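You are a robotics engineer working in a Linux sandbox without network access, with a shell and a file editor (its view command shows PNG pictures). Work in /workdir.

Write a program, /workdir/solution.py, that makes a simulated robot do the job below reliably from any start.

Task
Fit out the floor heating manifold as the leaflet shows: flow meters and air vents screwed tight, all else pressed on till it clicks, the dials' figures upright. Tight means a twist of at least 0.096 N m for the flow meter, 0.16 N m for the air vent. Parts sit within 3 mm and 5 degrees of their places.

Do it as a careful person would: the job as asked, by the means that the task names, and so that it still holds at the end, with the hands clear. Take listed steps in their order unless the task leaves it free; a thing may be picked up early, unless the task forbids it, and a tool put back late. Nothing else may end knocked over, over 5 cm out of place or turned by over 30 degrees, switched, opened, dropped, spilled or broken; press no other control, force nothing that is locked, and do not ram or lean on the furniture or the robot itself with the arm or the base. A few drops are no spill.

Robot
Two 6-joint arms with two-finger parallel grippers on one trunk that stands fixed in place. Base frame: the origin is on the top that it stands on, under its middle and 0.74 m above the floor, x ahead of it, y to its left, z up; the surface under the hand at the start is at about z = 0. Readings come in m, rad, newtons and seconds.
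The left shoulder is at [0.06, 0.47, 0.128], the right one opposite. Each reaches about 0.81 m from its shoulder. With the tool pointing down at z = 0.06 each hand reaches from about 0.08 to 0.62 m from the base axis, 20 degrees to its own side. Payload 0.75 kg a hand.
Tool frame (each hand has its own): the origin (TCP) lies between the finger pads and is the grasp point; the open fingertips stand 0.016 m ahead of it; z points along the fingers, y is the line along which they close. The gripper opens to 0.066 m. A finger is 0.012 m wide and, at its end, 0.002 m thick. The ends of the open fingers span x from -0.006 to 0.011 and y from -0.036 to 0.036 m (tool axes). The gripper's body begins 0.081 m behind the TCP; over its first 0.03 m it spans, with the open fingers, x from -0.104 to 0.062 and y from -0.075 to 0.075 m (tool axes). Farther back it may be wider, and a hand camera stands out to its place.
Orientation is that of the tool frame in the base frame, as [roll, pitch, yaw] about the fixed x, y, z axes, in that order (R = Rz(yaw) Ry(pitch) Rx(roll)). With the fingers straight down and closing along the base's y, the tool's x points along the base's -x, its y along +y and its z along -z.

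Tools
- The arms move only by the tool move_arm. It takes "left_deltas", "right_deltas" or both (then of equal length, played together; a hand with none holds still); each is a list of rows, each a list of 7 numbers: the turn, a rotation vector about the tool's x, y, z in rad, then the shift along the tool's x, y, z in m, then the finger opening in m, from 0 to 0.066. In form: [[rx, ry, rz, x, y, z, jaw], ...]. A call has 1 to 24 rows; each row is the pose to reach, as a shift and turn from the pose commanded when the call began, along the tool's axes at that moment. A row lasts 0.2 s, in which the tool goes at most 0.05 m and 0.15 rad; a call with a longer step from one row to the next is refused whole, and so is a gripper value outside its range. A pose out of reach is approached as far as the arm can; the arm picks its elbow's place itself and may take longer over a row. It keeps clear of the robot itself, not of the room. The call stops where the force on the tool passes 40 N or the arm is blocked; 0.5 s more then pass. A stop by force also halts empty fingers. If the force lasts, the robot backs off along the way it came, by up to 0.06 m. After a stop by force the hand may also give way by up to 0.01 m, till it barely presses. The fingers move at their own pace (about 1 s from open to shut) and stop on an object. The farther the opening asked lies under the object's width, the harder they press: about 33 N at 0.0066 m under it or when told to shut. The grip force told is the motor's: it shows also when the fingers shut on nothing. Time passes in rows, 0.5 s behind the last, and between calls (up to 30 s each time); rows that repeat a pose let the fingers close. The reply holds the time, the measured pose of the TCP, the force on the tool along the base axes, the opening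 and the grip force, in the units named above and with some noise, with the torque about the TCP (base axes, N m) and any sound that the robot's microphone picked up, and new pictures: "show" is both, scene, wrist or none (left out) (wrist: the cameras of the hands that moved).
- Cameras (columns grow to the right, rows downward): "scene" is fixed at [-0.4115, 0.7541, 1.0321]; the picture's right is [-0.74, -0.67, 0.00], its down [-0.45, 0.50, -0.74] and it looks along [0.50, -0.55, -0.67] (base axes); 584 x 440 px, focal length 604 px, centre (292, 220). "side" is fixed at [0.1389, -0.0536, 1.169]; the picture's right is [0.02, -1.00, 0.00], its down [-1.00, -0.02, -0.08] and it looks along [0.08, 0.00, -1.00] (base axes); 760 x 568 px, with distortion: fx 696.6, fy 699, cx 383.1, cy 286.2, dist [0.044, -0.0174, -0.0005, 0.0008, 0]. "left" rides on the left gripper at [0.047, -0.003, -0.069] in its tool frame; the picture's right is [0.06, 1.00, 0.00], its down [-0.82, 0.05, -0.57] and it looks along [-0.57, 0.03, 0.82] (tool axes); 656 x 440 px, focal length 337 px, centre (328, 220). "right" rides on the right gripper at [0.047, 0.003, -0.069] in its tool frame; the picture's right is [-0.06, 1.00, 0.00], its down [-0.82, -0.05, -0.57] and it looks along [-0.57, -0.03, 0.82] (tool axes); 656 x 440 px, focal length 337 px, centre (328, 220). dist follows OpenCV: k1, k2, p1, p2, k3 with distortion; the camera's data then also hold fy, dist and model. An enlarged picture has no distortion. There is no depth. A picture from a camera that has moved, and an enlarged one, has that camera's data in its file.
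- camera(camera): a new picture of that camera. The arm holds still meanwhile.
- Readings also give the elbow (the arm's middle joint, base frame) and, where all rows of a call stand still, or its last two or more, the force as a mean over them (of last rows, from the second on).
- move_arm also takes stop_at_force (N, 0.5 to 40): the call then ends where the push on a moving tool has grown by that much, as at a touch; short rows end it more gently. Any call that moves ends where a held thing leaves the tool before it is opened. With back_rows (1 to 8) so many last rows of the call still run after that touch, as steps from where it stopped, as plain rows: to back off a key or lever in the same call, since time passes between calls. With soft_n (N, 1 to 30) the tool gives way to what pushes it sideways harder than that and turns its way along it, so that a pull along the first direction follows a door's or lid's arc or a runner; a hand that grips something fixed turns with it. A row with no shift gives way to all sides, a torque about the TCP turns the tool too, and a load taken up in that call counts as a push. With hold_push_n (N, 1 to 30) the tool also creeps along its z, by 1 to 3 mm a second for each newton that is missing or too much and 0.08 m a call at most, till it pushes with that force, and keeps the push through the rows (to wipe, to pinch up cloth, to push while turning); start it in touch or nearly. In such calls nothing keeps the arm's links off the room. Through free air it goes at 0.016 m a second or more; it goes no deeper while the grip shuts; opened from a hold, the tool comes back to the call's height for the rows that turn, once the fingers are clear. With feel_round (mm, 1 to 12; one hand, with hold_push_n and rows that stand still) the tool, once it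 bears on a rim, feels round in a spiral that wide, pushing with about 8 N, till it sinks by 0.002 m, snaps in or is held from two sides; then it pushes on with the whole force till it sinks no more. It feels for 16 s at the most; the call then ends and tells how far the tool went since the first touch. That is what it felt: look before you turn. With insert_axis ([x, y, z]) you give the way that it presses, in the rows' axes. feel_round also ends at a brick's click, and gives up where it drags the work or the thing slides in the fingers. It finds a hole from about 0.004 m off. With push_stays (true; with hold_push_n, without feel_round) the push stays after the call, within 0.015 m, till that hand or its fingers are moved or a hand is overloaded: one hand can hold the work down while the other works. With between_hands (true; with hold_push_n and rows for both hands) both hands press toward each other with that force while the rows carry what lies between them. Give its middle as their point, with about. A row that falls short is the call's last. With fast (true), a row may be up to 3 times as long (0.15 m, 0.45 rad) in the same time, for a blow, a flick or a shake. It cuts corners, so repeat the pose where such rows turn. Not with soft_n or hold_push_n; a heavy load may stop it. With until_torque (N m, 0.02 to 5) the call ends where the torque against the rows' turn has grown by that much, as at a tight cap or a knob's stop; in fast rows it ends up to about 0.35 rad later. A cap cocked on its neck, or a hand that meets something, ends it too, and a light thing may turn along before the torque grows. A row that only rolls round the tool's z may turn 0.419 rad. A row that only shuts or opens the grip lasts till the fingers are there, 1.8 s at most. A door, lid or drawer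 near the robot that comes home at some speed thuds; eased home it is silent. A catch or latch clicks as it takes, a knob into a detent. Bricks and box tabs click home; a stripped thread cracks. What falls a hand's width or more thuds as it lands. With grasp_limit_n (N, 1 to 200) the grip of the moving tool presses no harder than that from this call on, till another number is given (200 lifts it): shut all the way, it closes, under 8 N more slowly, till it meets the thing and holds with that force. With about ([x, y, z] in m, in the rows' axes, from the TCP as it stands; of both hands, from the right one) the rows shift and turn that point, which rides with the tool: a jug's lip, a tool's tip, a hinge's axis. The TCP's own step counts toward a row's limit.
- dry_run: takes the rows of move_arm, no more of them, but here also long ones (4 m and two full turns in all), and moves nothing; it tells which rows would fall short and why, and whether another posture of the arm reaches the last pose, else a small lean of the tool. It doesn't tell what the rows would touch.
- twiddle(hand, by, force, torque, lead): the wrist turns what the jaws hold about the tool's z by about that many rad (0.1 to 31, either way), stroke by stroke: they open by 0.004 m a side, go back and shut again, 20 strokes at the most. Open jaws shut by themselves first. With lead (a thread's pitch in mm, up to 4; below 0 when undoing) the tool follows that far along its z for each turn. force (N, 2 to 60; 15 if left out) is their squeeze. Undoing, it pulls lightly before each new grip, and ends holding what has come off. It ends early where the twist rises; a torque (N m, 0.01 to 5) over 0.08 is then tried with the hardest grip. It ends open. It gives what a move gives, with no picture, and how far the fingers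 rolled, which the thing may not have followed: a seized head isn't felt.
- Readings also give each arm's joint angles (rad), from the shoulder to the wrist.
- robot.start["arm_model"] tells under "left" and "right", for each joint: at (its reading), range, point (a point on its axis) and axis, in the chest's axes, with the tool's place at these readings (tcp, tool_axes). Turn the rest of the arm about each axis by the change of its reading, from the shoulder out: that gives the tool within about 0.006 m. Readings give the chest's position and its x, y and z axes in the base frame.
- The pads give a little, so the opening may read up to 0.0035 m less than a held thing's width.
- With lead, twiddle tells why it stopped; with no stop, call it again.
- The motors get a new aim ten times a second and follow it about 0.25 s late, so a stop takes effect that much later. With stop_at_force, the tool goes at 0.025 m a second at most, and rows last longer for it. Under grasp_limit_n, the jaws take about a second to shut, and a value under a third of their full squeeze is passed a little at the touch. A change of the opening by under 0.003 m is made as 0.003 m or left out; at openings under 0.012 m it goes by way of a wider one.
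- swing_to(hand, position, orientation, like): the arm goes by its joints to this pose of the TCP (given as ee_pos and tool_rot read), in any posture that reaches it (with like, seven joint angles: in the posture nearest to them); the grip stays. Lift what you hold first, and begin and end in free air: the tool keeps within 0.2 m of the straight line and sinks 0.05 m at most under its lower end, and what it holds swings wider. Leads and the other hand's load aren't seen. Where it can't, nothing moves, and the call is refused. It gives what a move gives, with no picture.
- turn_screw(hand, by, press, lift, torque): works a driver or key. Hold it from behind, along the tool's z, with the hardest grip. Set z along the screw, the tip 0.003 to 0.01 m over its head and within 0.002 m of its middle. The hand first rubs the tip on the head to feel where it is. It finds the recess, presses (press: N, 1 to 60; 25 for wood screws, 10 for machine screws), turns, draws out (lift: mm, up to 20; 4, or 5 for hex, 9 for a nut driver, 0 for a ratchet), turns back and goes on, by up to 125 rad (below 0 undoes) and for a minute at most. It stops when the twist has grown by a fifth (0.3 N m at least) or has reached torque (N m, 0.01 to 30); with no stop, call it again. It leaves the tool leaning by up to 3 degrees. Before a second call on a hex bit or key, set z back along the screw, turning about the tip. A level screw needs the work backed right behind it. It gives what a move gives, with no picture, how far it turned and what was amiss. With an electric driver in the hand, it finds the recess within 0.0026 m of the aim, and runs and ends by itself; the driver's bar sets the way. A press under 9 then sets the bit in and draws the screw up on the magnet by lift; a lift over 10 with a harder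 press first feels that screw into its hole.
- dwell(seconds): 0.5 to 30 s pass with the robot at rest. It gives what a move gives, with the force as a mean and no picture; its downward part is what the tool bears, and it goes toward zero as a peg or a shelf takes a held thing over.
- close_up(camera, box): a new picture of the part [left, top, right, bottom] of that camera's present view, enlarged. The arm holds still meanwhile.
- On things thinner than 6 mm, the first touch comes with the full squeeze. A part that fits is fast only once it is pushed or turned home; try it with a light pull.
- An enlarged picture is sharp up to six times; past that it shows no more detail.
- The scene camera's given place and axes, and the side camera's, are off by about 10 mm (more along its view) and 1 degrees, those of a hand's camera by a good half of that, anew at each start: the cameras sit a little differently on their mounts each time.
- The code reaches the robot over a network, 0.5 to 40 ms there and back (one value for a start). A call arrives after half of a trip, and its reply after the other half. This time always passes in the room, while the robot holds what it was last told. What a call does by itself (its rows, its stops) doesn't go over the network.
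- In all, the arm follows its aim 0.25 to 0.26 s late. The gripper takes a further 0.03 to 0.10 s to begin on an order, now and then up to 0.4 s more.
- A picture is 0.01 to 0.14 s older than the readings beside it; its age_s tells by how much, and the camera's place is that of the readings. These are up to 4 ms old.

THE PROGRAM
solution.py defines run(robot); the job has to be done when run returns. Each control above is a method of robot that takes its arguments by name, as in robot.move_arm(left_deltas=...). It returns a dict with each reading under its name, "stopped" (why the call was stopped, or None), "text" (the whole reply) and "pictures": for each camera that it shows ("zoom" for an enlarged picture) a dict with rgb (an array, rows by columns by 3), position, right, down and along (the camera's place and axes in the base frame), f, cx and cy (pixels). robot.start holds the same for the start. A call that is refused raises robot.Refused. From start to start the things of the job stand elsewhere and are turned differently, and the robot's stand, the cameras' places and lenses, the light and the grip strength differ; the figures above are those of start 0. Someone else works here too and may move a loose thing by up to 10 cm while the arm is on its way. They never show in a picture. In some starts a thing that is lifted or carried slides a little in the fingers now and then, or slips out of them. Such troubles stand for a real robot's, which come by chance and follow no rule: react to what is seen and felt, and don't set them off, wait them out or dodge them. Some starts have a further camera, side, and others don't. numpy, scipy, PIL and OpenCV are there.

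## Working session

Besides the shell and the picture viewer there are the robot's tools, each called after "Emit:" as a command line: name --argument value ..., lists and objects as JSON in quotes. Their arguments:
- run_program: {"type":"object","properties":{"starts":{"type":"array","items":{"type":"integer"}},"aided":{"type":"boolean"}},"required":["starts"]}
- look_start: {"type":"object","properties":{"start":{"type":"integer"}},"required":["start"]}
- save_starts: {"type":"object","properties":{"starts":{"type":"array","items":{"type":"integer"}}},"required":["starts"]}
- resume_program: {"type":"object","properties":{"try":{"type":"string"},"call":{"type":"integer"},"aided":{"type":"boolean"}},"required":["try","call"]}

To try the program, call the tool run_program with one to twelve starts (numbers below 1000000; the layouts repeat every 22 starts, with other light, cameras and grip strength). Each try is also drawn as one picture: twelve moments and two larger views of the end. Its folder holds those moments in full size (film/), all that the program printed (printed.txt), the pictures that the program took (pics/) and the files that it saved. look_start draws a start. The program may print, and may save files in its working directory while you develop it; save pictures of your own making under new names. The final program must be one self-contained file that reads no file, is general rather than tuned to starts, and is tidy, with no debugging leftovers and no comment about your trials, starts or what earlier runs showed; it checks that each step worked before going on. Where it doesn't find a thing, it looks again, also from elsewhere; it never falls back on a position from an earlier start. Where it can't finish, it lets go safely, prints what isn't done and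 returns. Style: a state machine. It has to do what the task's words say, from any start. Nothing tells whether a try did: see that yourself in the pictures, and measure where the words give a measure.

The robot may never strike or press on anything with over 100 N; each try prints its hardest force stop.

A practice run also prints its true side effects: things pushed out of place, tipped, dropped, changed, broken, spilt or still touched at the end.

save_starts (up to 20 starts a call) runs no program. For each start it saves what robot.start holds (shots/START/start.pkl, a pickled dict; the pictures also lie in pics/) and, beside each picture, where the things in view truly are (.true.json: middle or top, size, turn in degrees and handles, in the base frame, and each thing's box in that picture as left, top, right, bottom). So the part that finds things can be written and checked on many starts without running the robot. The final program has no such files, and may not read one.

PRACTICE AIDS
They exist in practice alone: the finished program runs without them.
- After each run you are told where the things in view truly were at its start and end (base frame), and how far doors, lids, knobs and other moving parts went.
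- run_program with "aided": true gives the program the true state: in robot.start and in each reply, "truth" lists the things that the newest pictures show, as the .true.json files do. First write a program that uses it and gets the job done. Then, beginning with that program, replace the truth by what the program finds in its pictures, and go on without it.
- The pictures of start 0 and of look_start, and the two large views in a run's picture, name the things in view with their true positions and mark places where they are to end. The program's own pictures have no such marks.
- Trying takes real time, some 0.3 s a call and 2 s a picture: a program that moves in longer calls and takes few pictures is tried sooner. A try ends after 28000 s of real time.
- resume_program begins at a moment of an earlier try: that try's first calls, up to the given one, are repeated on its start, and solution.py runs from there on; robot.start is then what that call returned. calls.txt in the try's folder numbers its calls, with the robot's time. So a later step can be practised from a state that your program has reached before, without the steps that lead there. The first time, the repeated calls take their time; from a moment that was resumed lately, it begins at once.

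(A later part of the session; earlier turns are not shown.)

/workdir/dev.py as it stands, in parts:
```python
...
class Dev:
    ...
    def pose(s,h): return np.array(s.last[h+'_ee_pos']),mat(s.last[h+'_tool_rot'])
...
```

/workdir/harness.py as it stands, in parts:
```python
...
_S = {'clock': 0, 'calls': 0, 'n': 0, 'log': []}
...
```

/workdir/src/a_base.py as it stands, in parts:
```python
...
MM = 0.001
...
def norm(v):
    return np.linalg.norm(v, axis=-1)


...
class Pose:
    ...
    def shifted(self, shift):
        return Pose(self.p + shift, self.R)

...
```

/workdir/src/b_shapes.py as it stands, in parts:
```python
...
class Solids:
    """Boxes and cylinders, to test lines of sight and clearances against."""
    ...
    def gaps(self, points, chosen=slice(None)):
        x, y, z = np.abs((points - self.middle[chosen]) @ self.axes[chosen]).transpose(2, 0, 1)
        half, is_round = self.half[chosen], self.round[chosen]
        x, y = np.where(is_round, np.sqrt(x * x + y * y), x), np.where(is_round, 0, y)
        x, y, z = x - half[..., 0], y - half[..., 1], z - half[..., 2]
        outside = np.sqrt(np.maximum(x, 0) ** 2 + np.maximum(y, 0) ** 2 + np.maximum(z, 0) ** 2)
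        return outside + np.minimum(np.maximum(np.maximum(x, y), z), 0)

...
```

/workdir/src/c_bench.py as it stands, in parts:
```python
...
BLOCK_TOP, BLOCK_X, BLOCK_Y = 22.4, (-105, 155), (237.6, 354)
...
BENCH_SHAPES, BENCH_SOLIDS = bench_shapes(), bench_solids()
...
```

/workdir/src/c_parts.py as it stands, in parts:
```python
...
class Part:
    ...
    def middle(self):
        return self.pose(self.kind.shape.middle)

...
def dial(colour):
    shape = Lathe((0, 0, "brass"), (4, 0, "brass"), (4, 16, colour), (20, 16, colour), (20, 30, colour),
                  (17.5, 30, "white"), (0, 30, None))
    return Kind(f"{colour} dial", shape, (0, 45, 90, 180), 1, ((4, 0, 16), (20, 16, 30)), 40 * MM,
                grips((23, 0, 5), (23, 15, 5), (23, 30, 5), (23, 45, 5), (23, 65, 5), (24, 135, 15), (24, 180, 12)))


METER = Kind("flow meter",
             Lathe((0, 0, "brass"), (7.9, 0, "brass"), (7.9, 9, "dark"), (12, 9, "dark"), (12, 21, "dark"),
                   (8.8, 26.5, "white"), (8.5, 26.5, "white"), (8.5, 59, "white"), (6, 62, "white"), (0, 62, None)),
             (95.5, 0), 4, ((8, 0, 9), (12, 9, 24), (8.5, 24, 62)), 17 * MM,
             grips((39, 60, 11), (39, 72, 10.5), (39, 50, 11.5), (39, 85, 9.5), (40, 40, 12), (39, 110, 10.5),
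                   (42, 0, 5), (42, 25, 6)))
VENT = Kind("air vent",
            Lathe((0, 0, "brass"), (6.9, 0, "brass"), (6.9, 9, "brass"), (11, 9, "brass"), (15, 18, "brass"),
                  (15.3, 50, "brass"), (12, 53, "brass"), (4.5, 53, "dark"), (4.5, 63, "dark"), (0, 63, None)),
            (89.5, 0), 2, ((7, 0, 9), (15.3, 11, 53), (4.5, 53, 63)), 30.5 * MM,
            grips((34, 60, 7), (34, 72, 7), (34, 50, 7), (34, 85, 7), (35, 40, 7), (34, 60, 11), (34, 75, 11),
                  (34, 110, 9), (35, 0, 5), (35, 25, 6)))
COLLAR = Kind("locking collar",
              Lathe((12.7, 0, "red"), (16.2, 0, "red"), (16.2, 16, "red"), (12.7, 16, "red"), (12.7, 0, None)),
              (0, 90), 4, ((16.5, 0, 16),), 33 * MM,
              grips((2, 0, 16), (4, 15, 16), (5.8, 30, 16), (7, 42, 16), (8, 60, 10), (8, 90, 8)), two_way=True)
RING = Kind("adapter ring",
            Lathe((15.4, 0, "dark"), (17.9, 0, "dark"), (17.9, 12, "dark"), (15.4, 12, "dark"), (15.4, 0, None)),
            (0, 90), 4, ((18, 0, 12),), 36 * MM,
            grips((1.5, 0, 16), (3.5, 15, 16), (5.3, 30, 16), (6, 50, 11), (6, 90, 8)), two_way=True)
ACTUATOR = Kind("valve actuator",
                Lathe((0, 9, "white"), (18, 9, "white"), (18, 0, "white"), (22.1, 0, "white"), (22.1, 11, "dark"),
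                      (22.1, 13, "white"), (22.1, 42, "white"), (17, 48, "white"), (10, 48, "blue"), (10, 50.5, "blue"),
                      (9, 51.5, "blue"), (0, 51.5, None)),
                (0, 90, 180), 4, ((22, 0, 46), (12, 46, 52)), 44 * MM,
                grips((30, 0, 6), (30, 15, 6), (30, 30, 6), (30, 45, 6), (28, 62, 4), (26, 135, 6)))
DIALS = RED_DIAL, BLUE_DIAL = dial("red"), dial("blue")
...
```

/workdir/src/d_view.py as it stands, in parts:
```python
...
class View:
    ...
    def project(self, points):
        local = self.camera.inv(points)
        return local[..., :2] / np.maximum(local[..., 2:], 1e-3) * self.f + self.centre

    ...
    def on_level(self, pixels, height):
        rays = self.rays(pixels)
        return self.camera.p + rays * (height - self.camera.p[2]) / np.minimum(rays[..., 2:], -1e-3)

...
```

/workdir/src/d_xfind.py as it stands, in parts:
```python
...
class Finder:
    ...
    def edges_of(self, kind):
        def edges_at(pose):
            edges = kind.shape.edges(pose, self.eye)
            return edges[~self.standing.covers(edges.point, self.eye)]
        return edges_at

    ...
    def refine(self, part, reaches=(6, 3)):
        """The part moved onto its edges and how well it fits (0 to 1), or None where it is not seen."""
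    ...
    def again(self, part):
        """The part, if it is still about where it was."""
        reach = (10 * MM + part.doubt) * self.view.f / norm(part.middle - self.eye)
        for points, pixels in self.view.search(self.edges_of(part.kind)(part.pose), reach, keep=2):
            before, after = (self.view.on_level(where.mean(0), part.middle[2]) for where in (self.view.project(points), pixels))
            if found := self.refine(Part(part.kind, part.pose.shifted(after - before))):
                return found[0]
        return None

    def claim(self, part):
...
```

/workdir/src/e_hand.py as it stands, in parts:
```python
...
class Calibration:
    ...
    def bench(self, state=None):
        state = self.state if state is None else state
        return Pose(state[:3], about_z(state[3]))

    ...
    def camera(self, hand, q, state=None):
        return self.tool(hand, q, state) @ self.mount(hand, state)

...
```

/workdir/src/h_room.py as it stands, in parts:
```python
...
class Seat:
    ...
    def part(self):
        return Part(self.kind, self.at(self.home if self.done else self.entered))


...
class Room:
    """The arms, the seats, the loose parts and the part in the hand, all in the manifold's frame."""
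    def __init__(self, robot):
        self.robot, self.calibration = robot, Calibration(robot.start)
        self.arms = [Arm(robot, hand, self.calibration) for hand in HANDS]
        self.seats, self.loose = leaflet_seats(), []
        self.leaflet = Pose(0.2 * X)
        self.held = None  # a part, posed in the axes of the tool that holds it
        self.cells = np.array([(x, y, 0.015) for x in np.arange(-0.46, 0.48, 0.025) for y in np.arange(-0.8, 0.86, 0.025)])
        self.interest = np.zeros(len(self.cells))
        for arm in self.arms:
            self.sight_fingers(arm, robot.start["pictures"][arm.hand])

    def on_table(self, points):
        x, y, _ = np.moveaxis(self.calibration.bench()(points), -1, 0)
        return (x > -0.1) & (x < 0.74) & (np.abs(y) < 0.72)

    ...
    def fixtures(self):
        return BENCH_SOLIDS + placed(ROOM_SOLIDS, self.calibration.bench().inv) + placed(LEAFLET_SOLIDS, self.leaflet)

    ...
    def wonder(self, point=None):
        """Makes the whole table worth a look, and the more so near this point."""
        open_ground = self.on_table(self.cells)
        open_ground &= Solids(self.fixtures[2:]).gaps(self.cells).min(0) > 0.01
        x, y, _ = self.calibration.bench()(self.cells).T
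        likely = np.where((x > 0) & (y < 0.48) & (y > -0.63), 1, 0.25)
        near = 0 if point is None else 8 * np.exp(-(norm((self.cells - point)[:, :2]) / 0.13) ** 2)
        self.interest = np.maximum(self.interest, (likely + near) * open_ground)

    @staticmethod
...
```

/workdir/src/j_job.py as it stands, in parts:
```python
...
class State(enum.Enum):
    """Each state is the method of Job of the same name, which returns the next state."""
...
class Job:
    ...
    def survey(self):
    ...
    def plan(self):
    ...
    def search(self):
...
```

```bash
cd /workdir && cat src/i_choose.py src/j_job.py
```

```text
# ---------------------------------------------------------------- choosing grips

def best_spin(rate, spins=SPINS):
    """The best rating and its spin. rate(spin, floor) may give up once it is under the floor."""
    best = (BEARABLE, None)
    for spin in spins:
        if (score := rate(spin, best[0])) > best[0]:
            best = (score, spin)
    return best


@dataclass
class Pick:
    arm: Arm
    part: Part
    grip: Pose
    spin: float
    score: float

    @property
    def tool(self):
        return self.part.pose @ Pose(R=about_z(self.spin)) @ self.grip


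class Chooser:
    """Chooses arms, parts, grips and seats for one kind of part, in the room as it is now."""

    def __init__(self, room, kind, spoilt=()):
        """spoilt: picks that have failed, and that are the last resort."""
        self.room, self.kind, self.spoilt = room, kind, spoilt
        self.seats = [seat for seat in room.seats if seat.kind is kind and not seat.filled]
        self.space = functools.cache(room.space)
        self.seat_for = functools.cache(self.seat_for)

    def rate_pick(self, arm, part, grip, spin, floor):
        tool = part.pose @ Pose(R=about_z(spin)) @ grip
        if tool.axis[2] > -0.5:
            return -math.inf
        failures = sum(pick.arm is arm and norm(pick.tool.p - tool.p) < 0.01 and norm(pick.tool.twist_to(tool)[:3]) < 0.4
                       for pick in self.spoilt)
        tools = [tool, backed(tool, STAND_OFF), tool.shifted(0.035 * Z)]
        return self.space(arm, part).rate(tools, self.kind.width + PLAY, floor) - 2 * MM * failures

    def rate_put(self, arm, seat, grip, spin, floor):
        tools = [seat.at(height, spin) @ grip for height in (seat.home, seat.mouth + HOVER)]
        return self.space(arm).rate([*tools, backed(tools[0], STAND_OFF)], self.kind.width + PLAY, floor)

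    def seat_for(self, arm, grip, spins=tuple(SPINS)):
        """The rating, spin and seat for a part in this grip. Far seats come first, as near parts would bar the way."""
        home = self.room.calibration.bench().inv(shoulder(arm.hand))
        best = (BEARABLE, None, None)
        for seat in sorted(self.seats, key=lambda seat: seat.tries - norm(seat.spot - home)):
            score, spin = best_spin(functools.partial(self.rate_put, arm, seat, grip), spins)
            if score > best[0]:
                best = (score, spin, seat)
            if best[0] > GOOD:
                break
        return best

    def candidates(self, parts):
        pairs = [(arm, part) for arm in self.room.arms for part in parts]
        bench = self.room.calibration.bench()
        distance = {pair: norm(bench(pair[1].middle) - shoulder(pair[0].hand)) for pair in pairs}
        return [(*pair, grip) for grip in self.kind.grips for pair in sorted(pairs, key=distance.get) if distance[pair] < 0.8]

    def direct(self, parts):
        """The best pick from which a part goes straight to a seat, or None."""
        best = None
        for arm, part, grip in self.candidates(parts):
            def rate(spin, floor):
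                score = self.rate_pick(arm, part, grip, spin, floor)
                if part.read and score > floor:
                    return min(score, self.seat_for(arm, grip, (spin,))[0])
                return score

            if self.seat_for(arm, grip)[0] > (best.score if best else BEARABLE):
                score, spin = best_spin(rate)
                score = min(score, self.seat_for(arm, grip)[0])
                if score > (best.score + 0.5 * MM if best else BEARABLE):
                    best = Pick(arm, part, grip, spin, score)
                if score > GOOD:
                    break
        return best

    def by_way_of_table(self, parts):
        """The best pick from which a part can be laid down where a direct pick gets it, or None."""
        picks = []
        for arm, part, grip in self.candidates(parts):
            score, spin = best_spin(functools.partial(self.rate_pick, arm, part, grip))
            if spin is not None:
                picks.append(Pick(arm, part, grip, spin, score))
            if sum(pick.score > GOOD for pick in picks) >= 4:
                break
        picks.sort(key=lambda pick: -min(pick.score, GOOD))
        return next((pick for pick in picks[:8] if self.stage(pick.arm, pick.grip, pick.part)), None)

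    def choose(self):
        parts = [part for part in self.room.loose if part.kind is self.kind]
        direct = self.direct(parts)
        if direct and direct.score > 0:
            return direct
        relay = self.by_way_of_table(parts)
        return relay if relay and (not direct or relay.score > direct.score + 2 * MM) else direct

    def free_spots(self, *without):
        """Open places on the table, those that both arms reach best first."""
        cells = self.room.cells[self.room.on_table(self.room.cells)]
        gaps = Solids(self.room.fixtures + self.room.part_solids(without)).gaps(cells).min(0)
        base = self.room.calibration.bench()(cells)
        cost = np.max([norm(base - shoulder(hand)) for hand in HANDS], 0) - 2 * np.minimum(gaps, 0.07)
        spots = []
        for k in np.argsort(cost):
            if gaps[k] > 0.04 and base[k, 0] > 0.05 and all(norm(cells[k] - spot) > 0.06 for spot in spots):
                spots.append(cells[k])
                yield cells[k]

    def stage(self, arm, grip, part=None, anywhere=False):
        """Where to lay down a part in this grip so that a direct pick gets it: that part and the tool's pose, or None."""
        space, kind, tested = self.space(arm, part), self.kind, 0
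        for spot in itertools.islice(self.free_spots(part), 40 if anywhere else 8):
            for tilt, lift in itertools.product(kind.rests[:2], (1 * MM, 6 * MM)):
                for bearing in np.arange(0, 360, 45 if tilt else 360) * DEG:
                    laid = Part(kind, kind.at_rest(spot, tilt, bearing, 0))

                    def tool_at(spin):
                        return laid.pose.shifted(lift * Z) @ Pose(R=about_z(spin)) @ grip

                    def rate(spin, floor):
                        tool = tool_at(spin)
                        if tool.axis[2] > -0.4:
                            return -math.inf
                        return space.rate([tool, backed(tool, STAND_OFF), tool.shifted(0.035 * Z)], kind.width + PLAY, floor)

                    score, spin = best_spin(rate)
                    if score > 0:
                        onward = None if anywhere else self.direct([laid])
                        if anywhere or onward and onward.score > (GOOD if tested < 8 else 0):
                            return laid, tool_at(spin)
                        if (tested := tested + 1) > 24:
                            return None
        return None


# ---------------------------------------------------------------- the job

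class State(enum.Enum):
    """Each state is the method of Job of the same name, which returns the next state."""
    LOCATE = "find the manifold and the leaflet"
    SURVEY = "look for all the loose parts"
    PLAN = "choose the next part"
    SEARCH = "look for a part that is missing"
    APPROACH = "bring the hand over the part"
    GRASP = "take the part"
    CARRY = "bring the part over its seat"
    SET_DOWN = "lay the part on the table for another grip"
    INSERT = "put the part into its seat"
    PRESS = "press the part till it clicks"
    RELEASE = "let go and check the part in its seat"
    SCREW = "screw the part tight"
    RECOVER = "get clear after a mishap"
    FINISH = "let go, withdraw and report"
    END = "end"


MOST_STATES, MOST_TRIES, MOST_SEARCHES, MOST_MISHAPS = 900, 8, 30, 40
PRESS_FORCES = (12, 20, 27, 33)
THREAD_PITCH, TIGHT_MARGIN = 1.6 * MM, 1.35


class Job:
    def __init__(self, robot):
        self.room = Room(robot)
        self.arm = self.room.arms[0]
        self.pick = self.seat = self.spin = None
        self.spoilt = []
        self.searches = self.mishaps = 0

    def run(self, state=State.LOCATE):
        for count in itertools.count():
            if state is State.END:
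                return
            if count == MOST_STATES:
                state = State.FINISH
            state = self.step(state)

    def step(self, state):
        try:
            return getattr(self, state.name.lower())()
        except Mishap as mishap:
            print(f"Could not {state.value}: {mishap}.")
            self.mishaps += 1
            return State.RECOVER if self.mishaps < MOST_MISHAPS else State.FINISH

    # -- moves that several states use

    def go(self, arm, q, opening=None):
        """Takes an arm to a posture through free air."""
        held = self.room.held
        if not arm.in_step:
            arm.swing(arm.q)
        load = held and (held.pose(held.kind.shape.hull), 0)
        path = self.room.space(arm).route(q, max(arm.jaw, opening or 0), load)
        if path is None:
            raise Mishap("there is no clear way")
        arm.grip = opening or arm.grip
        arm.follow(path, spin=0.135 if held else 0.25)

    def travel(self, arm, q, opening=None):
        """The same, once the other arm is out of the way."""
        for other in self.room.arms:
            if other is not arm and not other.at_rest:
                self.arm = other
                self.go(other, REST, JAW_OPEN)
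        self.arm = arm
        self.go(arm, q, opening)

    def travel_to(self, arm, tool, opening=None):
        q = self.room.space(arm).posture(tool)
        if q is None:
            raise Mishap("a pose is out of reach")
        self.travel(arm, q, opening)

    def look_from(self, arm, q):
        self.travel(arm, q, JAW_OPEN)
        return self.room.look(arm)

    def check_hold(self):
        if abs(self.arm.jaw - self.room.held.kind.width + 2 * MM) > 5.5 * MM:
            raise Mishap(f"the {self.room.held.kind.name} is not in the grip")

    def look_at_held(self):
        """Checks the hold and finds the part in the fingers. Tells whether it was seen."""
        self.check_hold()
        view = self.room.look(self.arm)
        seen = self.room.sight_held(self.arm, view)
        if seen and self.room.held.kind in DIALS:
            dial = Part(self.room.held.kind, self.arm.tool @ self.room.held.pose)
            if self.room.read_dial(self.arm, view, dial):
                self.room.held = Part(dial.kind, self.arm.tool.inv @ dial.pose, read=True)
        return seen

    def tool_for(self, height, offset=0):
        """The tool's pose that has the held part upright over its seat at this height."""
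        return self.seat.at(height, self.spin).shifted(offset) @ self.room.held.pose.inv

    @property
    def held_end(self):
        return (self.arm.tool @ self.room.held.pose).p

    def let_go(self, kind):
        self.arm.line(self.arm.tool)
        self.room.held = None
        self.arm.set_grip(kind.width + PLAY)
        self.arm.line(backed(self.arm.tool, STAND_OFF))

    # -- the states

    def locate(self):
        room, views = self.room, []
        for arm in room.arms[::-1]:
            side, anchored = SIDE[arm.hand], 0
            for x, y, z, yaw, tilt in ((-70, 140, 270, -40, 0), (-20, 70, 210, -110, -20), (20, 150, 220, 10, 5),
                                       (-120, 100, 290, -10, 0), (-40, 230, 280, -70, 0), (-60, 30, 260, -50, -15)):
                tool = Pose(np.array([x, y * side, z]) * MM, about_z(yaw * side * DEG) @ DOWN @ about_y(tilt * DEG))
                q = room.space(arm).posture(tool, 0.05)
                if q is not None and anchored < 3:
                    view = self.look_from(arm, q)
                    anchored += view.anchored
                    views += [(arm, view)] * view.anchored
            if anchored < 2:
                print("The manifold was not found.")
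                return State.FINISH
        room.leaflet = find_leaflet([view for _, view in views])[0]
        room.wonder()
        for arm, view in views:
            room.scan(arm, view)
        return State.SURVEY

    def survey(self):
        room = self.room
        self.searches += 1
        if any(room.missing(kind) > 0 for kind in KINDS) and self.searches < 16 and (vantage := room.next_vantage()):
            room.scan(vantage[0], self.look_from(*vantage))
            return State.SURVEY
        self.searches = 0
        return State.PLAN

    def plan(self):
        seats = [seat for seat in self.room.seats if not seat.done]
        if not seats or any(seat.tries >= MOST_TRIES for seat in seats):
            return State.FINISH
        if filled := [seat for seat in seats if seat.filled]:
            self.seat = filled[0]
            return State.SCREW
        self.pick = Chooser(self.room, seats[0].kind, self.spoilt).choose()
        return State.APPROACH if self.pick else State.SEARCH

    def search(self):
        room = self.room
        self.searches += 1
        if self.searches > MOST_SEARCHES:
            return State.FINISH
        if self.searches == 1:
            kind = next(seat.kind for seat in room.seats if not seat.done)
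            for part in room.loose:
                if part.kind is kind:
                    part.doubt = 10 * MM
                    room.wonder(part.middle)
        if room.interest.sum() < 15:
            room.wonder()
        if vantage := room.next_vantage():
            room.scan(vantage[0], self.look_from(*vantage))
        return State.PLAN

    def approach(self):
        room, pick = self.room, self.pick
        arm, part, planned = pick.arm, pick.part, pick.tool
        self.travel_to(arm, backed(planned, STAND_OFF), part.kind.width + 2 * PLAY)
        view = room.look(arm)
        part.doubt = max(part.doubt, 3 * MM)
        room.scan(arm, view)
        if part not in room.loose:
            return State.PLAN
        if part.kind in DIALS and not part.read and room.read_dial(arm, view, part):
            return State.PLAN
        rating = Chooser(room, part.kind).rate_pick(arm, part, pick.grip, pick.spin, -math.inf)
        shift = planned.twist_to(pick.tool)
        if norm(shift[3:]) > 12 * MM or norm(shift[:3]) > 0.4 or rating < min(0, pick.score - 1.5 * MM):
            return State.PLAN
        return State.GRASP

    def grasp(self):
        room, pick = self.room, self.pick
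        arm, part = pick.arm, pick.part
        self.spoilt.append(dataclasses.replace(pick, part=dataclasses.replace(part)))
        if room.space(arm, part).rate([pick.tool], arm.jaw) < GOOD:
            arm.grip = part.kind.width + PLAY
        arm.line(backed(pick.tool, 16 * MM))
        found = room.finder(arm, room.look(arm)).again(part)
        if not found:
            arm.line(backed(arm.tool, STAND_OFF - 16 * MM))
            room.lose(part)
            return State.PLAN
        part.pose = found.pose
        arm.line(backed(pick.tool, 14 * MM), within=1 * MM)
        arm.line(pick.tool, step=6 * MM)
        room.loose.remove(part)
        room.held = Part(part.kind, arm.tool.inv @ part.pose, read=part.read)
        room.held.pose.p[1] -= room.held.middle[1]
        arm.set_grip(0)
        self.check_hold()
        arm.line(arm.tool.shifted(0.035 * Z))
        self.searches = 0
        if not self.look_at_held():
            return State.SET_DOWN
        self.spoilt.pop()
        return State.CARRY

    def carry(self):
        held, arm = self.room.held, self.arm
        if held.kind in DIALS and not held.read:
            return State.SET_DOWN
        spins = (0.0,) if held.read else tuple(SPINS)
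        _, self.spin, self.seat = Chooser(self.room, held.kind).seat_for(arm, held.pose.inv, spins)
        if self.seat is None:
            return State.SET_DOWN
        self.travel_to(arm, self.tool_for(self.seat.mouth + HOVER))
        return State.INSERT if self.look_at_held() else State.SET_DOWN

    def set_down(self):
        room, arm, held = self.room, self.arm, self.room.held
        chooser = Chooser(room, held.kind)
        staged = chooser.stage(arm, held.pose.inv) or chooser.stage(arm, held.pose.inv, anywhere=True)
        if not staged:
            return State.FINISH
        laid, tool = staged
        self.travel_to(arm, tool.shifted(0.035 * Z))
        end = tool @ held.pose
        self.look_at_held()
        tool = end @ room.held.pose.inv
        arm.line(tool.shifted(8 * MM * Z))
        arm.line(tool.shifted(-1.5 * MM * Z), step=4 * MM)
        self.let_go(held.kind)
        laid.doubt = 10 * MM
        room.loose.append(laid)
        room.scan(arm, room.look(arm))
        return State.PLAN

    def sink(self, offset):
        """Lowers the part till it bears on something. Tells whether it has entered its seat."""
        seat, height = self.seat, self.held_end[2]
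        while height > seat.home - 3 * MM and self.held_end[2] - height < 2.5 * MM and "snap" not in self.arm.heard:
            height -= 3 * MM
            self.arm.line(self.tool_for(height, offset))
        return self.held_end[2] < (seat.gate + seat.entered) / 2

    def insert(self):
        seat, arm = self.seat, self.arm
        seat.tries += 1
        arm.heard = ""
        if seat.mouth > seat.gate:
            arm.line(self.tool_for(seat.mouth + 3 * MM), within=1.2 * MM)
            arm.line(self.tool_for(seat.gate + 8 * MM), step=12 * MM)
        for k in range(8):
            offset = (k > 1) * 1.4 * MM * heading(2.1 * k + (k > 4) * np.pi / 3)
            arm.line(self.tool_for(seat.gate + 4 * MM, offset), within=1 * MM)
            if not self.look_at_held():
                break
            arm.line(self.tool_for(seat.gate + 3 * MM, offset), within=0.5 * MM)
            if self.sink(offset):
                return State.RELEASE if seat.torque else State.PRESS
        arm.line(self.tool_for(seat.mouth + HOVER))
        return State.SET_DOWN

    def press(self):
        arm = self.arm
        for force in PRESS_FORCES:
            if "snap" not in arm.heard:
                arm.press(self.tool_for(self.held_end[2]), self.held_end, force)
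        return State.RELEASE

    def release(self):
        room, arm, seat = self.room, self.arm, self.seat
        self.let_go(seat.kind)
        seat.filled = True
        pose = room.sight_seated(arm, room.look(arm), seat, seat.entered if seat.torque else seat.home)
        seat.done = not seat.torque
        return State.PLAN

    def screw(self):
        room, seat = self.room, self.seat
        seat.tries += 1
        opening, point = seat.kind.width + 1.5 * PLAY, seat.at(seat.entered + 38 * MM).p
        strokes = max((room.space(arm, seat).strokes(point, opening) for arm in room.arms), key=lambda option: option.value)
        arm = strokes.arm
        if not strokes.postures:
            return State.FINISH
        self.travel_to(arm, backed(room.calibration.tool(arm.hand, strokes.postures[0]), STAND_OFF), opening)
        pose = room.sight_seated(arm, room.look(arm), seat, seat.entered)
        tools = strokes.tools
        turned, tight = 0, 0
        while turned < 6 * 2 * np.pi:
            drop = min(THREAD_PITCH * turned / (2 * np.pi), seat.entered - seat.home) * Z
            postures = [arm.reach(tool.shifted(-drop), q) for tool, q in zip(tools, strokes.postures)]
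            arm.line(tools[0].shifted(-drop), within=1 * MM)
            arm.set_grip(0)
            for stretch in np.array_split(postures[1:], math.ceil(strokes.angle / 1.6)):
                arm.follow(stretch, spin=strokes.spin, lead=arm.lead(stretch[-1], point, 4))
                turned += len(stretch) * 10 * DEG
                tight = tight + 1 if arm.twist > TIGHT_MARGIN * seat.torque else max(0, tight - 1)
                if tight >= 2 and turned > 2.2 * 2 * np.pi:
                    break
            arm.set_grip(opening)
            if tight >= 2 and turned > 2.2 * 2 * np.pi:
                seat.done = True
                break
            arm.follow(postures[-2::-1], spin=max(strokes.spin, 0.25))
        arm.line(backed(arm.tool, STAND_OFF))
        pose = room.sight_seated(arm, room.look(arm), seat, seat.home)
        return State.PLAN

    def recover(self):
        room, arm, held = self.room, self.arm, self.room.held
        if held and abs(arm.jaw - held.kind.width + 2 * MM) < 5.5 * MM:
            arm.line(arm.tool.shifted(0.025 * Z))
            self.look_at_held()
            return State.CARRY
        room.held = None
        if held:
            room.wonder((arm.tool @ held.pose).p)
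        if arm.grip == 0:
            arm.set_grip(max(arm.jaw, held.kind.width if held else 0) + PLAY)
        arm.line(backed(arm.tool, 0.03))
        room.scan(arm, room.look(arm))
        return State.PLAN

    def finish(self):
        for arm in self.room.arms:
            if not arm.at_rest:
                self.go(arm, REST, JAW_OPEN)
        undone = [seat.name for seat in self.room.seats if not seat.done]
        print("Not done: " + ", ".join(undone) if undone else "The manifold is fitted out.")
        return State.END


def run(robot):
    Job(robot).run()
```

```bash
cd /workdir && cat mk.py harness.py h_survey.py lib.py mont.py t25.py; cat shots/0/pics/000_side.true.json | head -60
```

```text
# usage: mk.py [final] | [hook.py ...] [resume=path]
import sys,glob
s=''.join(open(f).read() for f in sorted(glob.glob('/workdir/src/*.py')))
if 'final' not in sys.argv:
    s+=open('/workdir/harness.py').read().replace("print(f\"Could","say(f\"Could")
    s=s.replace('print(f"Could not','say(f"!! Could not')
    for a in sys.argv[1:]:
        s+='\n_RESUME=%r\n'%('/workdir/'+a[7:]) if a.startswith('resume=') else '\n'+open(a).read()
compile(s,'solution','exec'); open('/workdir/solution.py','w').write(s)


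# ================= development harness (not part of the final program)
import os as _os, pickle as _pk, time as _time, sys as _sys, traceback as _tb, json as _json
np.set_printoptions(precision=1, suppress=True, linewidth=200)
_S = {'clock': 0, 'calls': 0, 'n': 0, 'log': []}
def say(*a): print('%.0f #%d' % (_S['clock'], _S['calls']), *a, file=open('dev.txt', 'a'))
def _tw(t): return t * np.r_[[1 / DEG] * 3, [1e3] * 3]
class _Robot:
    def __init__(s, r): s.__dict__.update(r=r, start=r.start, Refused=r.Refused)
    def __getattr__(s, name):
        if name.startswith('__'): raise AttributeError(name)
        def f(**k):
            _S['calls'] += 1
            try: r = getattr(s.r, name)(**k)
            except s.Refused: _S['calls'] -= 1; raise
            _S['clock'] = r.get('clock', _S['clock'])
            extra = [l for l in r['text'].split('\n') if l and not l.startswith(('clock', 'left', 'right', 'chest', 'stops so', 'taken', 'truth'))]
            if extra and name not in ('camera', 'close_up'): say('      !', name, str(extra)[:300])
            return r
        return f
def _wrap(cls, name, after):
    old = getattr(cls, name)
    def new(s, *a, **k):
        t = _time.process_time(); r = old(s, *a, **k); _S['t' + name] = _S.get('t' + name, 0) + _time.process_time() - t
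        after(s, r, *a, **k); return r
    setattr(cls, name, new)
_COL = [(255,0,255),(0,255,0),(255,255,0),(0,255,255),(255,0,0),(0,0,255),(255,0,0)]
def _keep(view, tag, *E):
    im = view.rgb.copy()
    for e in E:
        e, px, n = view.trace(e)
        for p, m in zip(px, e.material): cv2.circle(im, tuple((p * 16).round().astype(int).tolist()), 12, _COL[m], -1, cv2.LINE_AA, 4)
    cv2.imwrite('o%04d_%s.jpg' % (_S['calls'], tag), im[..., ::-1], [1, 88])
def _desc(p): return '%s %s tilt %.0f d%.1f' % (p.kind.name, (p.middle * 1e3).round(), np.arccos(np.clip(p.pose.axis[2], -1, 1)) / DEG, p.doubt * 1e3)
_old_absorb = Calibration.absorb
def _absorb(s, at, pivot, fit): _S['fit'] = '%.2f %d %s' % (fit.share, fit.count, _tw(Pose(pivot).twist_to(fit.pose @ Pose(pivot)))); _old_absorb(s, at, pivot, fit)
Calibration.absorb = _absorb
def _look(s, v, arm):
    say('    look', arm.hand[0], _S['fit'] if v.anchored else 'free'); _S['view'] = v
    _pk.dump(dict(rgb=v.rgb, f=v.f, centre=v.centre, cam=(v.camera.p, v.camera.R), tool=(arm.tool.p, arm.tool.R), jaw=arm.jaw, hand=arm.hand, q=arm.q, bench=s.calibration.state[:4].copy(), leaflet=(s.leaflet.p, s.leaflet.R), state=_S.get('state'),
                  held=s.held and (s.held.kind.name, s.held.pose.p, s.held.pose.R), seats=[(t.filled, t.done) for t in s.seats], loose=[(p.kind.name, p.pose.p, p.pose.R, p.doubt) for p in s.loose], other=[a.q for a in s.arms]), open('v%04d.pk' % _S['calls'], 'wb'))
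_wrap(Room, 'look', _look)
def _scan(s, r, arm, view):
    _keep(view, 'scan', *[p.kind.shape.edges(p.pose, view.camera.p) for p in s.loose]); now = {id(p): _desc(p) for p in s.loose}; was = _S.get('known', {})
    say('    scan missing', [s.missing(k) for k in KINDS], 'interest %.0f' % s.interest.sum(), '+', [d for i, d in now.items() if i not in was], '-', [d for i, d in was.items() if i not in now]); _S['known'] = now; _S.setdefault('refs', []).extend(s.loose)
_wrap(Room, 'scan', _scan)
_old_locate = View.locate
def _locate(s, *a, **k): f = _S['last'] = _old_locate(s, *a, **k); return f
View.locate = _locate
def _held(s, r, arm, view):
    H = s.held.pose; say('    held', r, '%.2f %d' % (_S['last'].share, _S['last'].count), 'mid', s.held.middle * 1e3, 'lean %.1f %.1f' % (np.arctan2(H.axis[0], -H.axis[2]) / DEG, np.arcsin(H.axis[1]) / DEG), 'jaw %.1f' % (arm.jaw * 1e3))
    _keep(view, 'held', s.held.kind.shape.edges(arm.tool @ H, view.camera.p))
_wrap(Room, 'sight_held', _held)
def _seated(s, r, arm, view, seat, height):
    f = _S['last']; say('    seated', seat.name, r is not None, '%.2f %d' % (f.share, f.count), _tw(seat.at(seat.home).twist_to(f.pose))); _keep(view, 'seated', seat.kind.shape.edges(f.pose, view.camera.p))
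_wrap(Room, 'sight_seated', _seated)
def _choose(s, p):
    say('  pick', p and (p.arm.hand, _desc(p.part), 'lean %.0f' % (np.arctan2(-p.grip.axis[0], -p.grip.axis[2]) / DEG), 'spin %.0f' % (p.spin / DEG), 'score %.1f' % (p.score * 1e3)))
_wrap(Chooser, 'choose', _choose)
def _line(s, r, goal, *a, **k):
    if _S.get('state') in ('GRASP', 'INSERT', 'SET_DOWN'): say('      line z %.1f' % (goal.p[2] * 1e3), _tw(goal.twist_to(s.tool))[3:], 'F', s.force)
_wrap(Arm, 'line', _line)
_wrap(Arm, 'press', lambda s, r, tool, point, force: say('      press', force, 'z %.1f' % (point[2] * 1e3), _tw(tool.twist_to(s.tool)), 'F', s.force))
def _follow(s, r, path, *a, **k):
    if 'lead' in k: say('      turn %.0f twist %.2f z %.1f jaw %.1f' % (len(path) * 10, s.twist, s.tool.p[2] * 1e3, s.jaw * 1e3), 'F', s.force)
_wrap(Arm, 'follow', _follow)
_wrap(Space, 'strokes', lambda s, r, *a: say('    strokes', s.arm.hand, 'lean %.0f angle %.0f' % (r.lean / DEG, r.angle / DEG)))
for _c, _n in ((Space, 'route'), (Room, 'next_vantage')): _wrap(_c, _n, lambda *a, **k: None)
class _Pickler(_pk.Pickler):
    def persistent_id(s, o):
        if isinstance(o, _Robot): return 'robot'
        if isinstance(o, Kind): return o.name
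        if isinstance(o, State): return 'S:' + o.name
    def reducer_override(s, o):
        if isinstance(o, type) and globals().get(o.__name__) is o and o.__module__ == __name__: return eval, ('__import__("builtins")._G[%r]' % o.__name__,)
        return NotImplemented
class _Unpickler(_pk.Unpickler):
    def persistent_load(s, i): return _S['robot'] if i == 'robot' else State[i[2:]] if i[:2] == 'S:' else next(k for k in KINDS if k.name == i)
import builtins as _b; _b._G = globals()
_old_step = Job.step
def _step(s, state):
    _S['state'] = state.name; say(state.name, s.seat.name if s.seat and state.name in ('INSERT', 'SCREW') else '')
    with open('j%04d.pk' % _S['calls'], 'wb') as f: _Pickler(f).dump((s, state, _S['calls']))
    r = _old_step(s, state)
    return _HOOK(s, state, r)
Job.step = _step
def _HOOK(job, state, nxt): return nxt
_RESUME = None
def run(robot):
    R = _S['robot'] = _Robot(robot)
    try:
        if _RESUME:
            job, state, _S['calls'] = _Unpickler(open(_RESUME, 'rb')).load(); R.start = _pk.load(open(_os.path.dirname(_RESUME) + '/start.pk', 'rb'))
        else:
            job, state = Job(R), State.LOCATE
        _pk.dump(R.start, open('start.pk', 'wb'))
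        job.run(state)
    except Exception:
        say(_tb.format_exc()); print('crashed')
    say({k: round(v) for k, v in _S.items() if k[0] == 't'}, 'cpu', round(_time.process_time()))
def _HOOK(job,state,nxt):
    if nxt is State.PLAN:
        with open('world.pk','wb') as f: _Pickler(f).dump((job,nxt,_S['calls']))
        return State.END
    return nxt
import glob as _g, os as _o, pickle, time, json, sys
exec(compile(''.join(open(f).read() for f in sorted(_g.glob('/workdir/src/*.py'))),'all_src','exec'))
from mont import mont
np.set_printoptions(precision=4,suppress=True,linewidth=200)
def campose(p): return Pose(p['position'],Rotation.from_matrix(np.array([p['right'],p['down'],p['along']]).T).as_matrix())
COL={'dark':(255,0,255),'red':(0,255,0),'blue':(255,255,0),'brass':(0,255,255),'white':(255,0,0),'wood':(0,0,255),'bright':(255,0,0)}
def draw(v,E,s=1,im=None):
    if im is None: im=cv2.resize(v.rgb,None,fx=s,fy=s,interpolation=cv2.INTER_CUBIC)
    E,px,n=v.trace(E)
    for p,m in zip(px,E.material): cv2.circle(im,tuple(((p+.5)*s*16-8).round().astype(int).tolist()),14,COL.get(MATERIALS[m],(255,128,0)),-1,cv2.LINE_AA,4)
    return im
def darkmask(v):
    m=(cv2.GaussianBlur(v.rgb.max(2),(0,0),2)<62).astype(np.uint8)
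    m=cv2.morphologyEx(m,cv2.MORPH_OPEN,np.ones((9,9)))
    n,lab,st,_=cv2.connectedComponentsWithStats(m)
    v.hidden=cv2.dilate(np.isin(lab,[i for i in range(1,n) if st[i,4]>4000]).astype(np.uint8),np.ones((7,7)))
import sys,glob
from PIL import Image, ImageDraw
def mont(fs,out,cols=2,scale=1.0,label=True):
    ims=[f if isinstance(f,Image.Image) else (Image.open(f) if isinstance(f,str) else Image.fromarray(f)) for f in fs]
    w=max(i.width for i in ims); h=max(i.height for i in ims)
    w=int(w*scale); h=int(h*scale)
    W=Image.new('RGB',(w*min(cols,len(ims)),h*((len(ims)+cols-1)//cols)))
    for k,i in enumerate(ims):
        i=i.convert('RGB').resize((int(i.width*scale),int(i.height*scale)),Image.LANCZOS)
        if label: ImageDraw.Draw(i).text((3,3),fs[k].split('/')[-1] if isinstance(fs[k],str) else str(k),fill=(255,255,0))
        W.paste(i,((k%cols)*w,(k//cols)*h))
    W.save(out)
if __name__=='__main__':
    mont(sys.argv[4:],sys.argv[1],int(sys.argv[2]),float(sys.argv[3]))
from lib import *
V=pickle.load(open('views.pkl','rb'))
def mk(d):
    v=View(d['pic'],Pose(*d['cam']))
    T=Pose(*d['tool'])
    for k in finger_hulls(d['jaw']): v.hide(T(k),4)
    return v
def things(s): return json.load(open(f'shots/{s%22}/pics/000_side.true.json'))['things']
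if __name__=='__main__':
  out=[]
  for s in range(1,7):
    D=[d for d in V if d['s']==s]; b=D[-1]['bench']; B=Pose(b[:3],about_z(b[3])); P0=Pose([.56-b[0],0,0]); print(s)
    for d in D[3:20]+D[23:]:
        if d['share']<.7: continue
        v=mk(d)
        if v.shows(v.project(leaflet_edges(P0).point)).mean()<.3: continue
        def ed(P):
            E=leaflet_edges(P); return E[~BENCH.covers(E.point,v.camera.p)]
        f=v.locate(ed,P0,P0.p,np.diag([.01,.01,.1,.05,.04,.001]),120,turns=(-.1,0,.1),scales=(.85,1,1.15),shrink=3)
        print('  %.2f'%f.share,f.count,tw:=Pose().twist_to(f.pose)*np.r_[[1/DEG]*3,[1e3]*3]); out.append(draw(v,leaflet_edges(f.pose)))
  mont(out[::max(1,len(out)//12)][:12],'v/a.png',4,.6)
{"time_s": 0.0, "things": [{"name": "flow meter", "centre": [0.203, 0.189, 0.011], "size": [0.024, 0.024, 0.062], "yaw": 111.0, "tilt": 96, "foot_top_z": [-0.007, 0.028], "box": [222, 289, 237, 326]}, {"name": "locking collar", "centre": [0.432, -0.198, 0.008], "size": [0.033, 0.033, 0.016], "yaw": -36.0, "tilt": 0, "foot_top_z": [0.0, 0.016], "box": [454, 166, 474, 187]}, {"name": "adapter ring", "centre": [0.2, -0.521, 0.006], "size": [0.036, 0.036, 0.012], "yaw": 142.0, "tilt": 0, "foot_top_z": [0.0, 0.012], "box": [645, 306, 670, 328]}, {"name": "valve actuator", "centre": [0.314, -0.332, 0.026], "size": [0.044, 0.044, 0.052], "yaw": -107.0, "tilt": 0, "foot_top_z": [0.0, 0.052], "box": [529, 231, 561, 260]}, {"name": "flow meter", "centre": [0.39, 0.144, 0.011], "size": [0.024, 0.024, 0.062], "yaw": 7.0, "tilt": 96, "foot_top_z": [-0.007, 0.028], "box": [241, 185, 278, 208]}, {"name": "locking collar", "centre": [0.022, -0.325, 0.008], "size": [0.033, 0.033, 0.016], "yaw": 106.0, "tilt": 0, "foot_top_z": [0.0, 0.016], "box": [528, 413, 550, 435]}, {"name":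 "adapter ring", "centre": [0.473, -0.265, 0.006], "size": [0.036, 0.036, 0.012], "yaw": -71.0, "tilt": 0, "foot_top_z": [0.0, 0.012], "box": [491, 141, 514, 164]}, {"name": "valve actuator", "centre": [0.088, -0.099, 0.026], "size": [0.044, 0.044, 0.052], "yaw": -144.0, "tilt": 0, "foot_top_z": [0.0, 0.052], "box": [388, 367, 416, 395]}, {"name": "flow meter", "centre": [0.126, 0.033, 0.011], "size": [0.024, 0.024, 0.062], "yaw": 94.0, "tilt": 96, "foot_top_z": [-0.007, 0.028], "box": [313, 337, 333, 375]}, {"name": "locking collar", "centre": [0.114, -0.199, 0.008], "size": [0.033, 0.033, 0.016], "yaw": -94.0, "tilt": 0, "foot_top_z": [0.0, 0.016], "box": [452, 355, 473, 375]}, {"name": "adapter ring", "centre": [0.236, -0.414, 0.006], "size": [0.036, 0.036, 0.012], "yaw": -52.0, "tilt": 0, "foot_top_z": [0.0, 0.012], "box": [581, 283, 604, 305]}, {"name": "valve actuator", "centre": [0.514, -0.378, 0.026], "size": [0.044, 0.044, 0.052], "yaw": -165.0, "tilt": 0, "foot_top_z": [0.0, 0.052], "box": [556, 110, 589, 144]}, {"name": "flow meter", "centre": [0.397, 0.083, 0.011], "size": [0.024, 0.024, 0.062], "yaw": -25.0, "tilt": 96, "foot_top_z": [-0.009, 0.031], "box": [279, 180, 314, 206]}, {"name": "locking collar", "centre": [0.301, -0.264, 0.008], "size": [0.033, 0.033, 0.016], "yaw": 27.0, "tilt": 0, "foot_top_z": [0.0, 0.016], "box": [492, 244, 513, 264]}, {"name": "adapter ring", "centre": [0.159, -0.309, 0.006], "size": [0.036, 0.036, 0.012], "yaw": -172.0, "tilt": 0, "foot_top_z": [0.0, 0.012], "box": [518, 329, 541, 351]}, {"name": "valve actuator", "centre": [0.345, -0.5, 0.026], "size": [0.044, 0.044, 0.052], "yaw": -139.0, "tilt": 0, "foot_top_z": [0.0, 0.052], "box": [628, 213, 666, 243]}]}
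```

View /workdir/start0/pics/000_side.png

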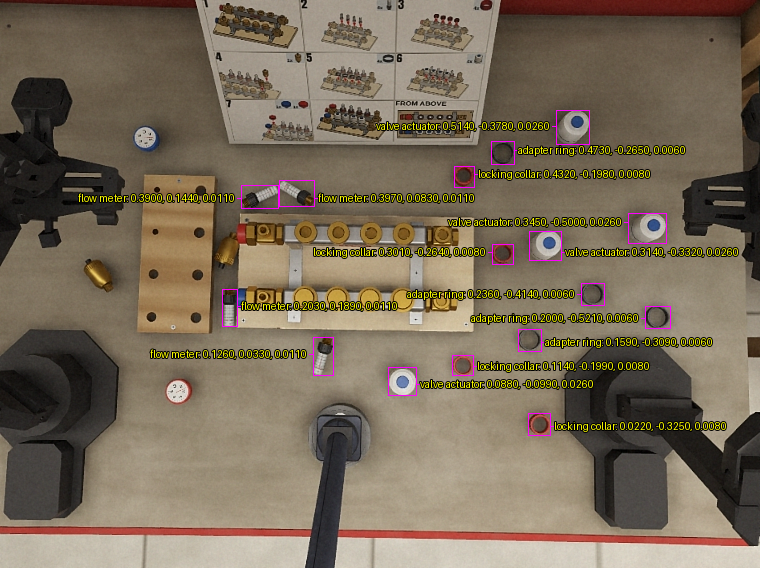

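```bash
cd /workdir && python3 mont.py v/a.png 4 0.6 runs/015_start0/o00*_scan.jpg; ls v; cat runs/015_start0/calls.txt | head -30
```

```text
a.png
b.png
c.png
o0.png
o1.png
side0.png
side1.png
1 0.8 s swing_to
2 2.4 s move_arm
3 3.1 s swing_to
4 5.1 s move_arm
5 5.1 s camera
6 7.3 s move_arm
7 7.3 s camera
8 10.0 s move_arm
9 10.0 s camera
10 11.9 s move_arm
11 11.9 s camera
12 13.8 s move_arm
13 13.9 s camera
14 15.7 s move_arm
15 15.8 s camera
16 18.7 s move_arm
17 21.3 s move_arm
18 21.3 s camera
19 23.3 s move_arm
20 23.4 s camera
21 25.8 s move_arm
22 25.8 s camera
23 43.0 s move_arm
24 43.0 s camera
25 47.1 s move_arm
26 47.1 s camera
27 51.8 s move_arm
28 51.8 s camera
29 55.4 s move_arm
30 55.4 s camera
```

View /workdir/v/a.png

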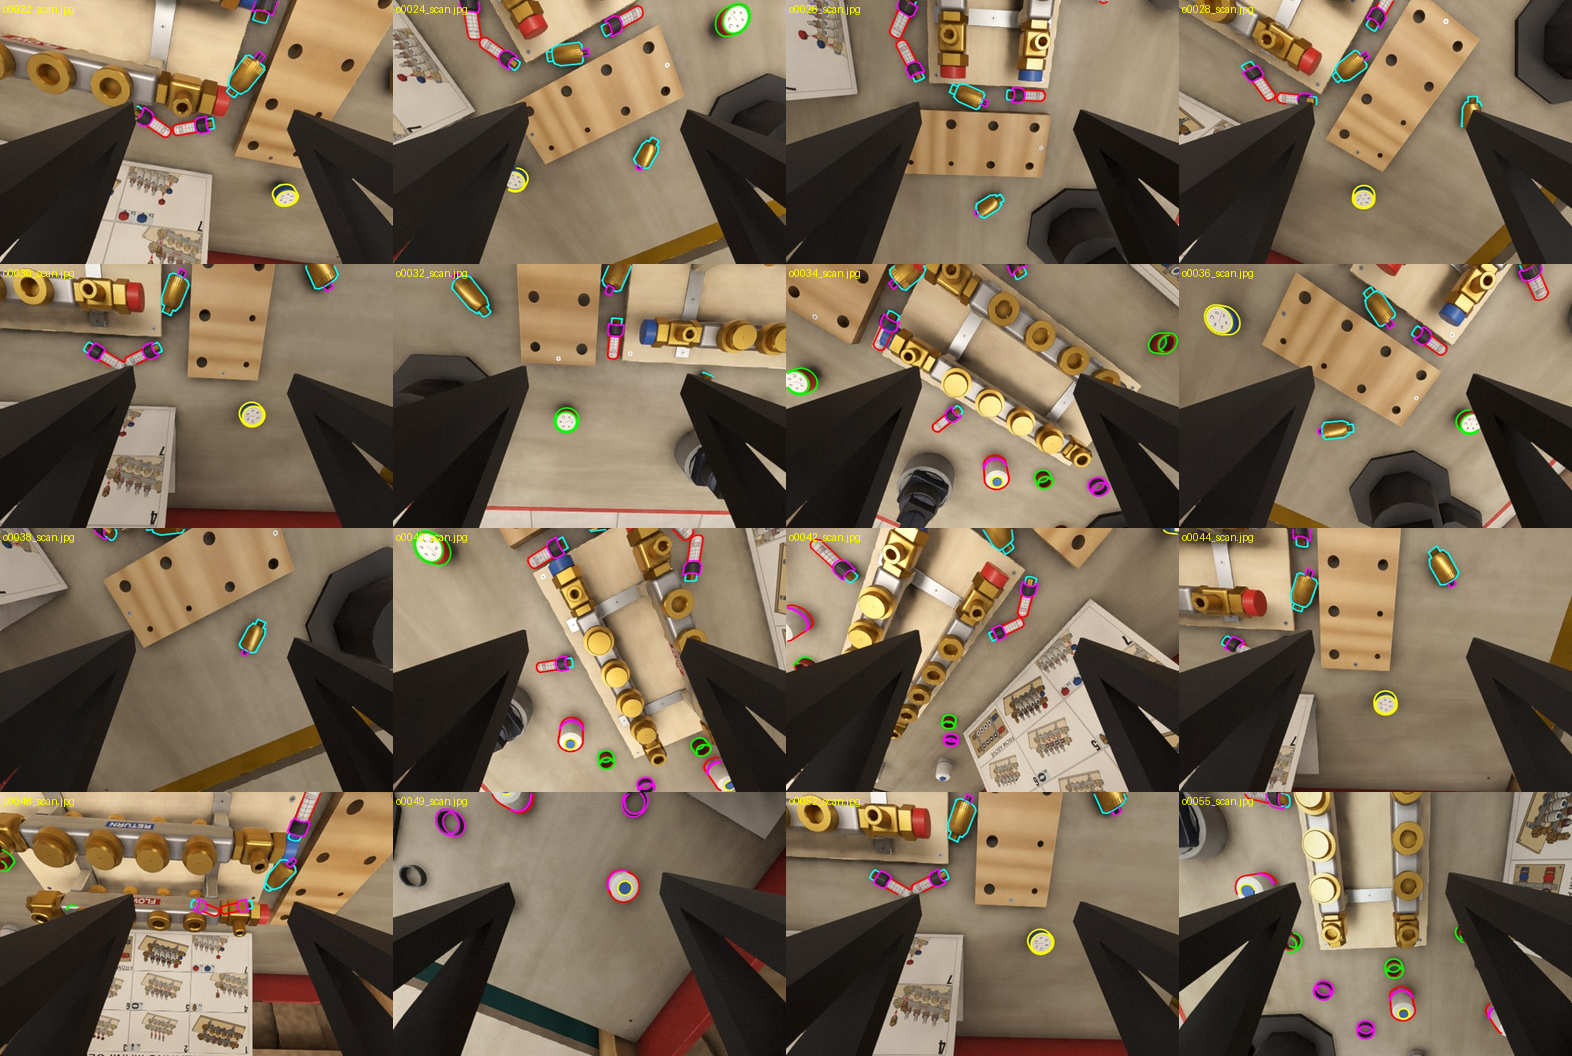

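```bash
cd /workdir && python3 - <<'E'
import re
def sub(f,a,b,n=1):
    s=open(f).read(); assert a in s,(f,a); open(f,'w').write(s.replace(a,b,n))
f='src/h_room.py'
sub(f,'''        self.interest = np.zeros(len(self.cells))
''','''        self.cells[Solids(BENCH_SOLIDS[:2]).gaps(self.cells).min(0) < 0, 2] += BLOCK_TOP * MM
        self.interest = np.zeros(len(self.cells))
''')
sub(f,'''        """Makes the whole table worth a look, and the more so near this point."""
        open_ground = self.on_table(self.cells)
        open_ground &= Solids(self.fixtures[2:]).gaps(self.cells).min(0) > 0.01
        x, y, _ = self.calibration.bench()(self.cells).T
        likely = np.where((x > 0) & (y < 0.48) & (y > -0.63), 1, 0.25)
        near = 0 if point is None else 8 * np.exp(-(norm((self.cells - point)[:, :2]) / 0.13) ** 2)
        self.interest = np.maximum(self.interest, (likely + near) * open_ground)
''','''        """Makes the table near this point worth a look, or else all of it."""
        open_ground = self.on_table(self.cells) & (Solids(self.fixtures[2:]).gaps(self.cells).min(0) > 0.01)
        if point is None:
            x, y, z = self.calibration.bench()(self.cells).T
            worth = np.where((x > 0) & (y < 0.48) & (y > -0.63) & (z < BLOCK_TOP * MM), 1, 0.25)
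        else:
            worth = 8 * np.exp(-(norm((self.cells - point)[:, :2]) / 0.11) ** 2)
        self.interest = np.maximum(self.interest, worth * open_ground)
''')
f='src/d_xfind.py'
sub(f,'''        for points, pixels in self.view.search(self.edges_of(part.kind)(part.pose), reach, keep=2):
            before, after = (self.view.on_level(where.mean(0), part.middle[2]) for where in (self.view.project(points), pixels))
            if found := self.refine(Part(part.kind, part.pose.shifted(after - before))):
                return found[0]
        return None
''','''        found = [self.refine(part)]
        if not found[0] or found[0][1] < 0.6:
            for points, pixels in self.view.search(self.edges_of(part.kind)(part.pose), reach, keep=2):
                before, after = (self.view.on_level(where.mean(0), part.middle[2])
                                 for where in (self.view.project(points), pixels))
                found.append(self.refine(Part(part.kind, part.pose.shifted(after - before))))
        return max(filter(None, found), key=lambda result: result[1], default=[None])[0]
''')
f='src/j_job.py'
sub(f,'''    SURVEY = "look for all the loose parts"\n''','')
s=open(f).read()
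a=s.index('    def survey(self):'); b=s.index('    def plan(self):')
s=s[:a]+s[b:]
s=s.replace('return State.SURVEY','return State.PLAN')
open(f,'w').write(s)
E
cat > h_order.py <<'E'
_START=int(_os.getcwd().split('start')[-1])
_ORD={0:None,1:(VENT,),2:DIALS,3:(RING,ACTUATOR)}[_START//22%4]
def _HOOK(job,state,nxt):
    if state is State.LOCATE:
        if _ORD: job.room.seats=[s for s in job.room.seats if s.kind in _ORD]
        else: job.room.seats=[s for s in job.room.seats if s.kind is METER][1:3]+[s for s in job.room.seats if s.kind is COLLAR][1:3]
        if _ORD and RING in _ORD: job.room.seats=[job.room.seats[i] for i in (0,3,4,7)]
    if job.mishaps>3 or _S['clock']>420: return State.END
    return nxt
def _rd(s,arm,view,dial):
    px=view.project(dial.pose(0.03*Z)); r=0.026*view.f/norm(dial.middle-view.camera.p)
    box=np.r_[np.maximum(px-r,0),np.minimum(px+r,view.size-1)].round().astype(int).tolist()
    z=s.robot.close_up(camera=arm.hand,box=box)['pictures']['zoom']
    _pk.dump(dict(z=z,box=box,rgb=view.rgb,cam=(view.camera.p,view.camera.R),f=view.f,centre=view.centre,dial=(dial.pose.p,dial.pose.R),kind=dial.kind.name),open('z%04d.pk'%_S['calls'],'wb'))
    dial.read=True; return True
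Room.read_dial=_rd
E
python3 mk.py h_order.py
```

```text
(no output)
```

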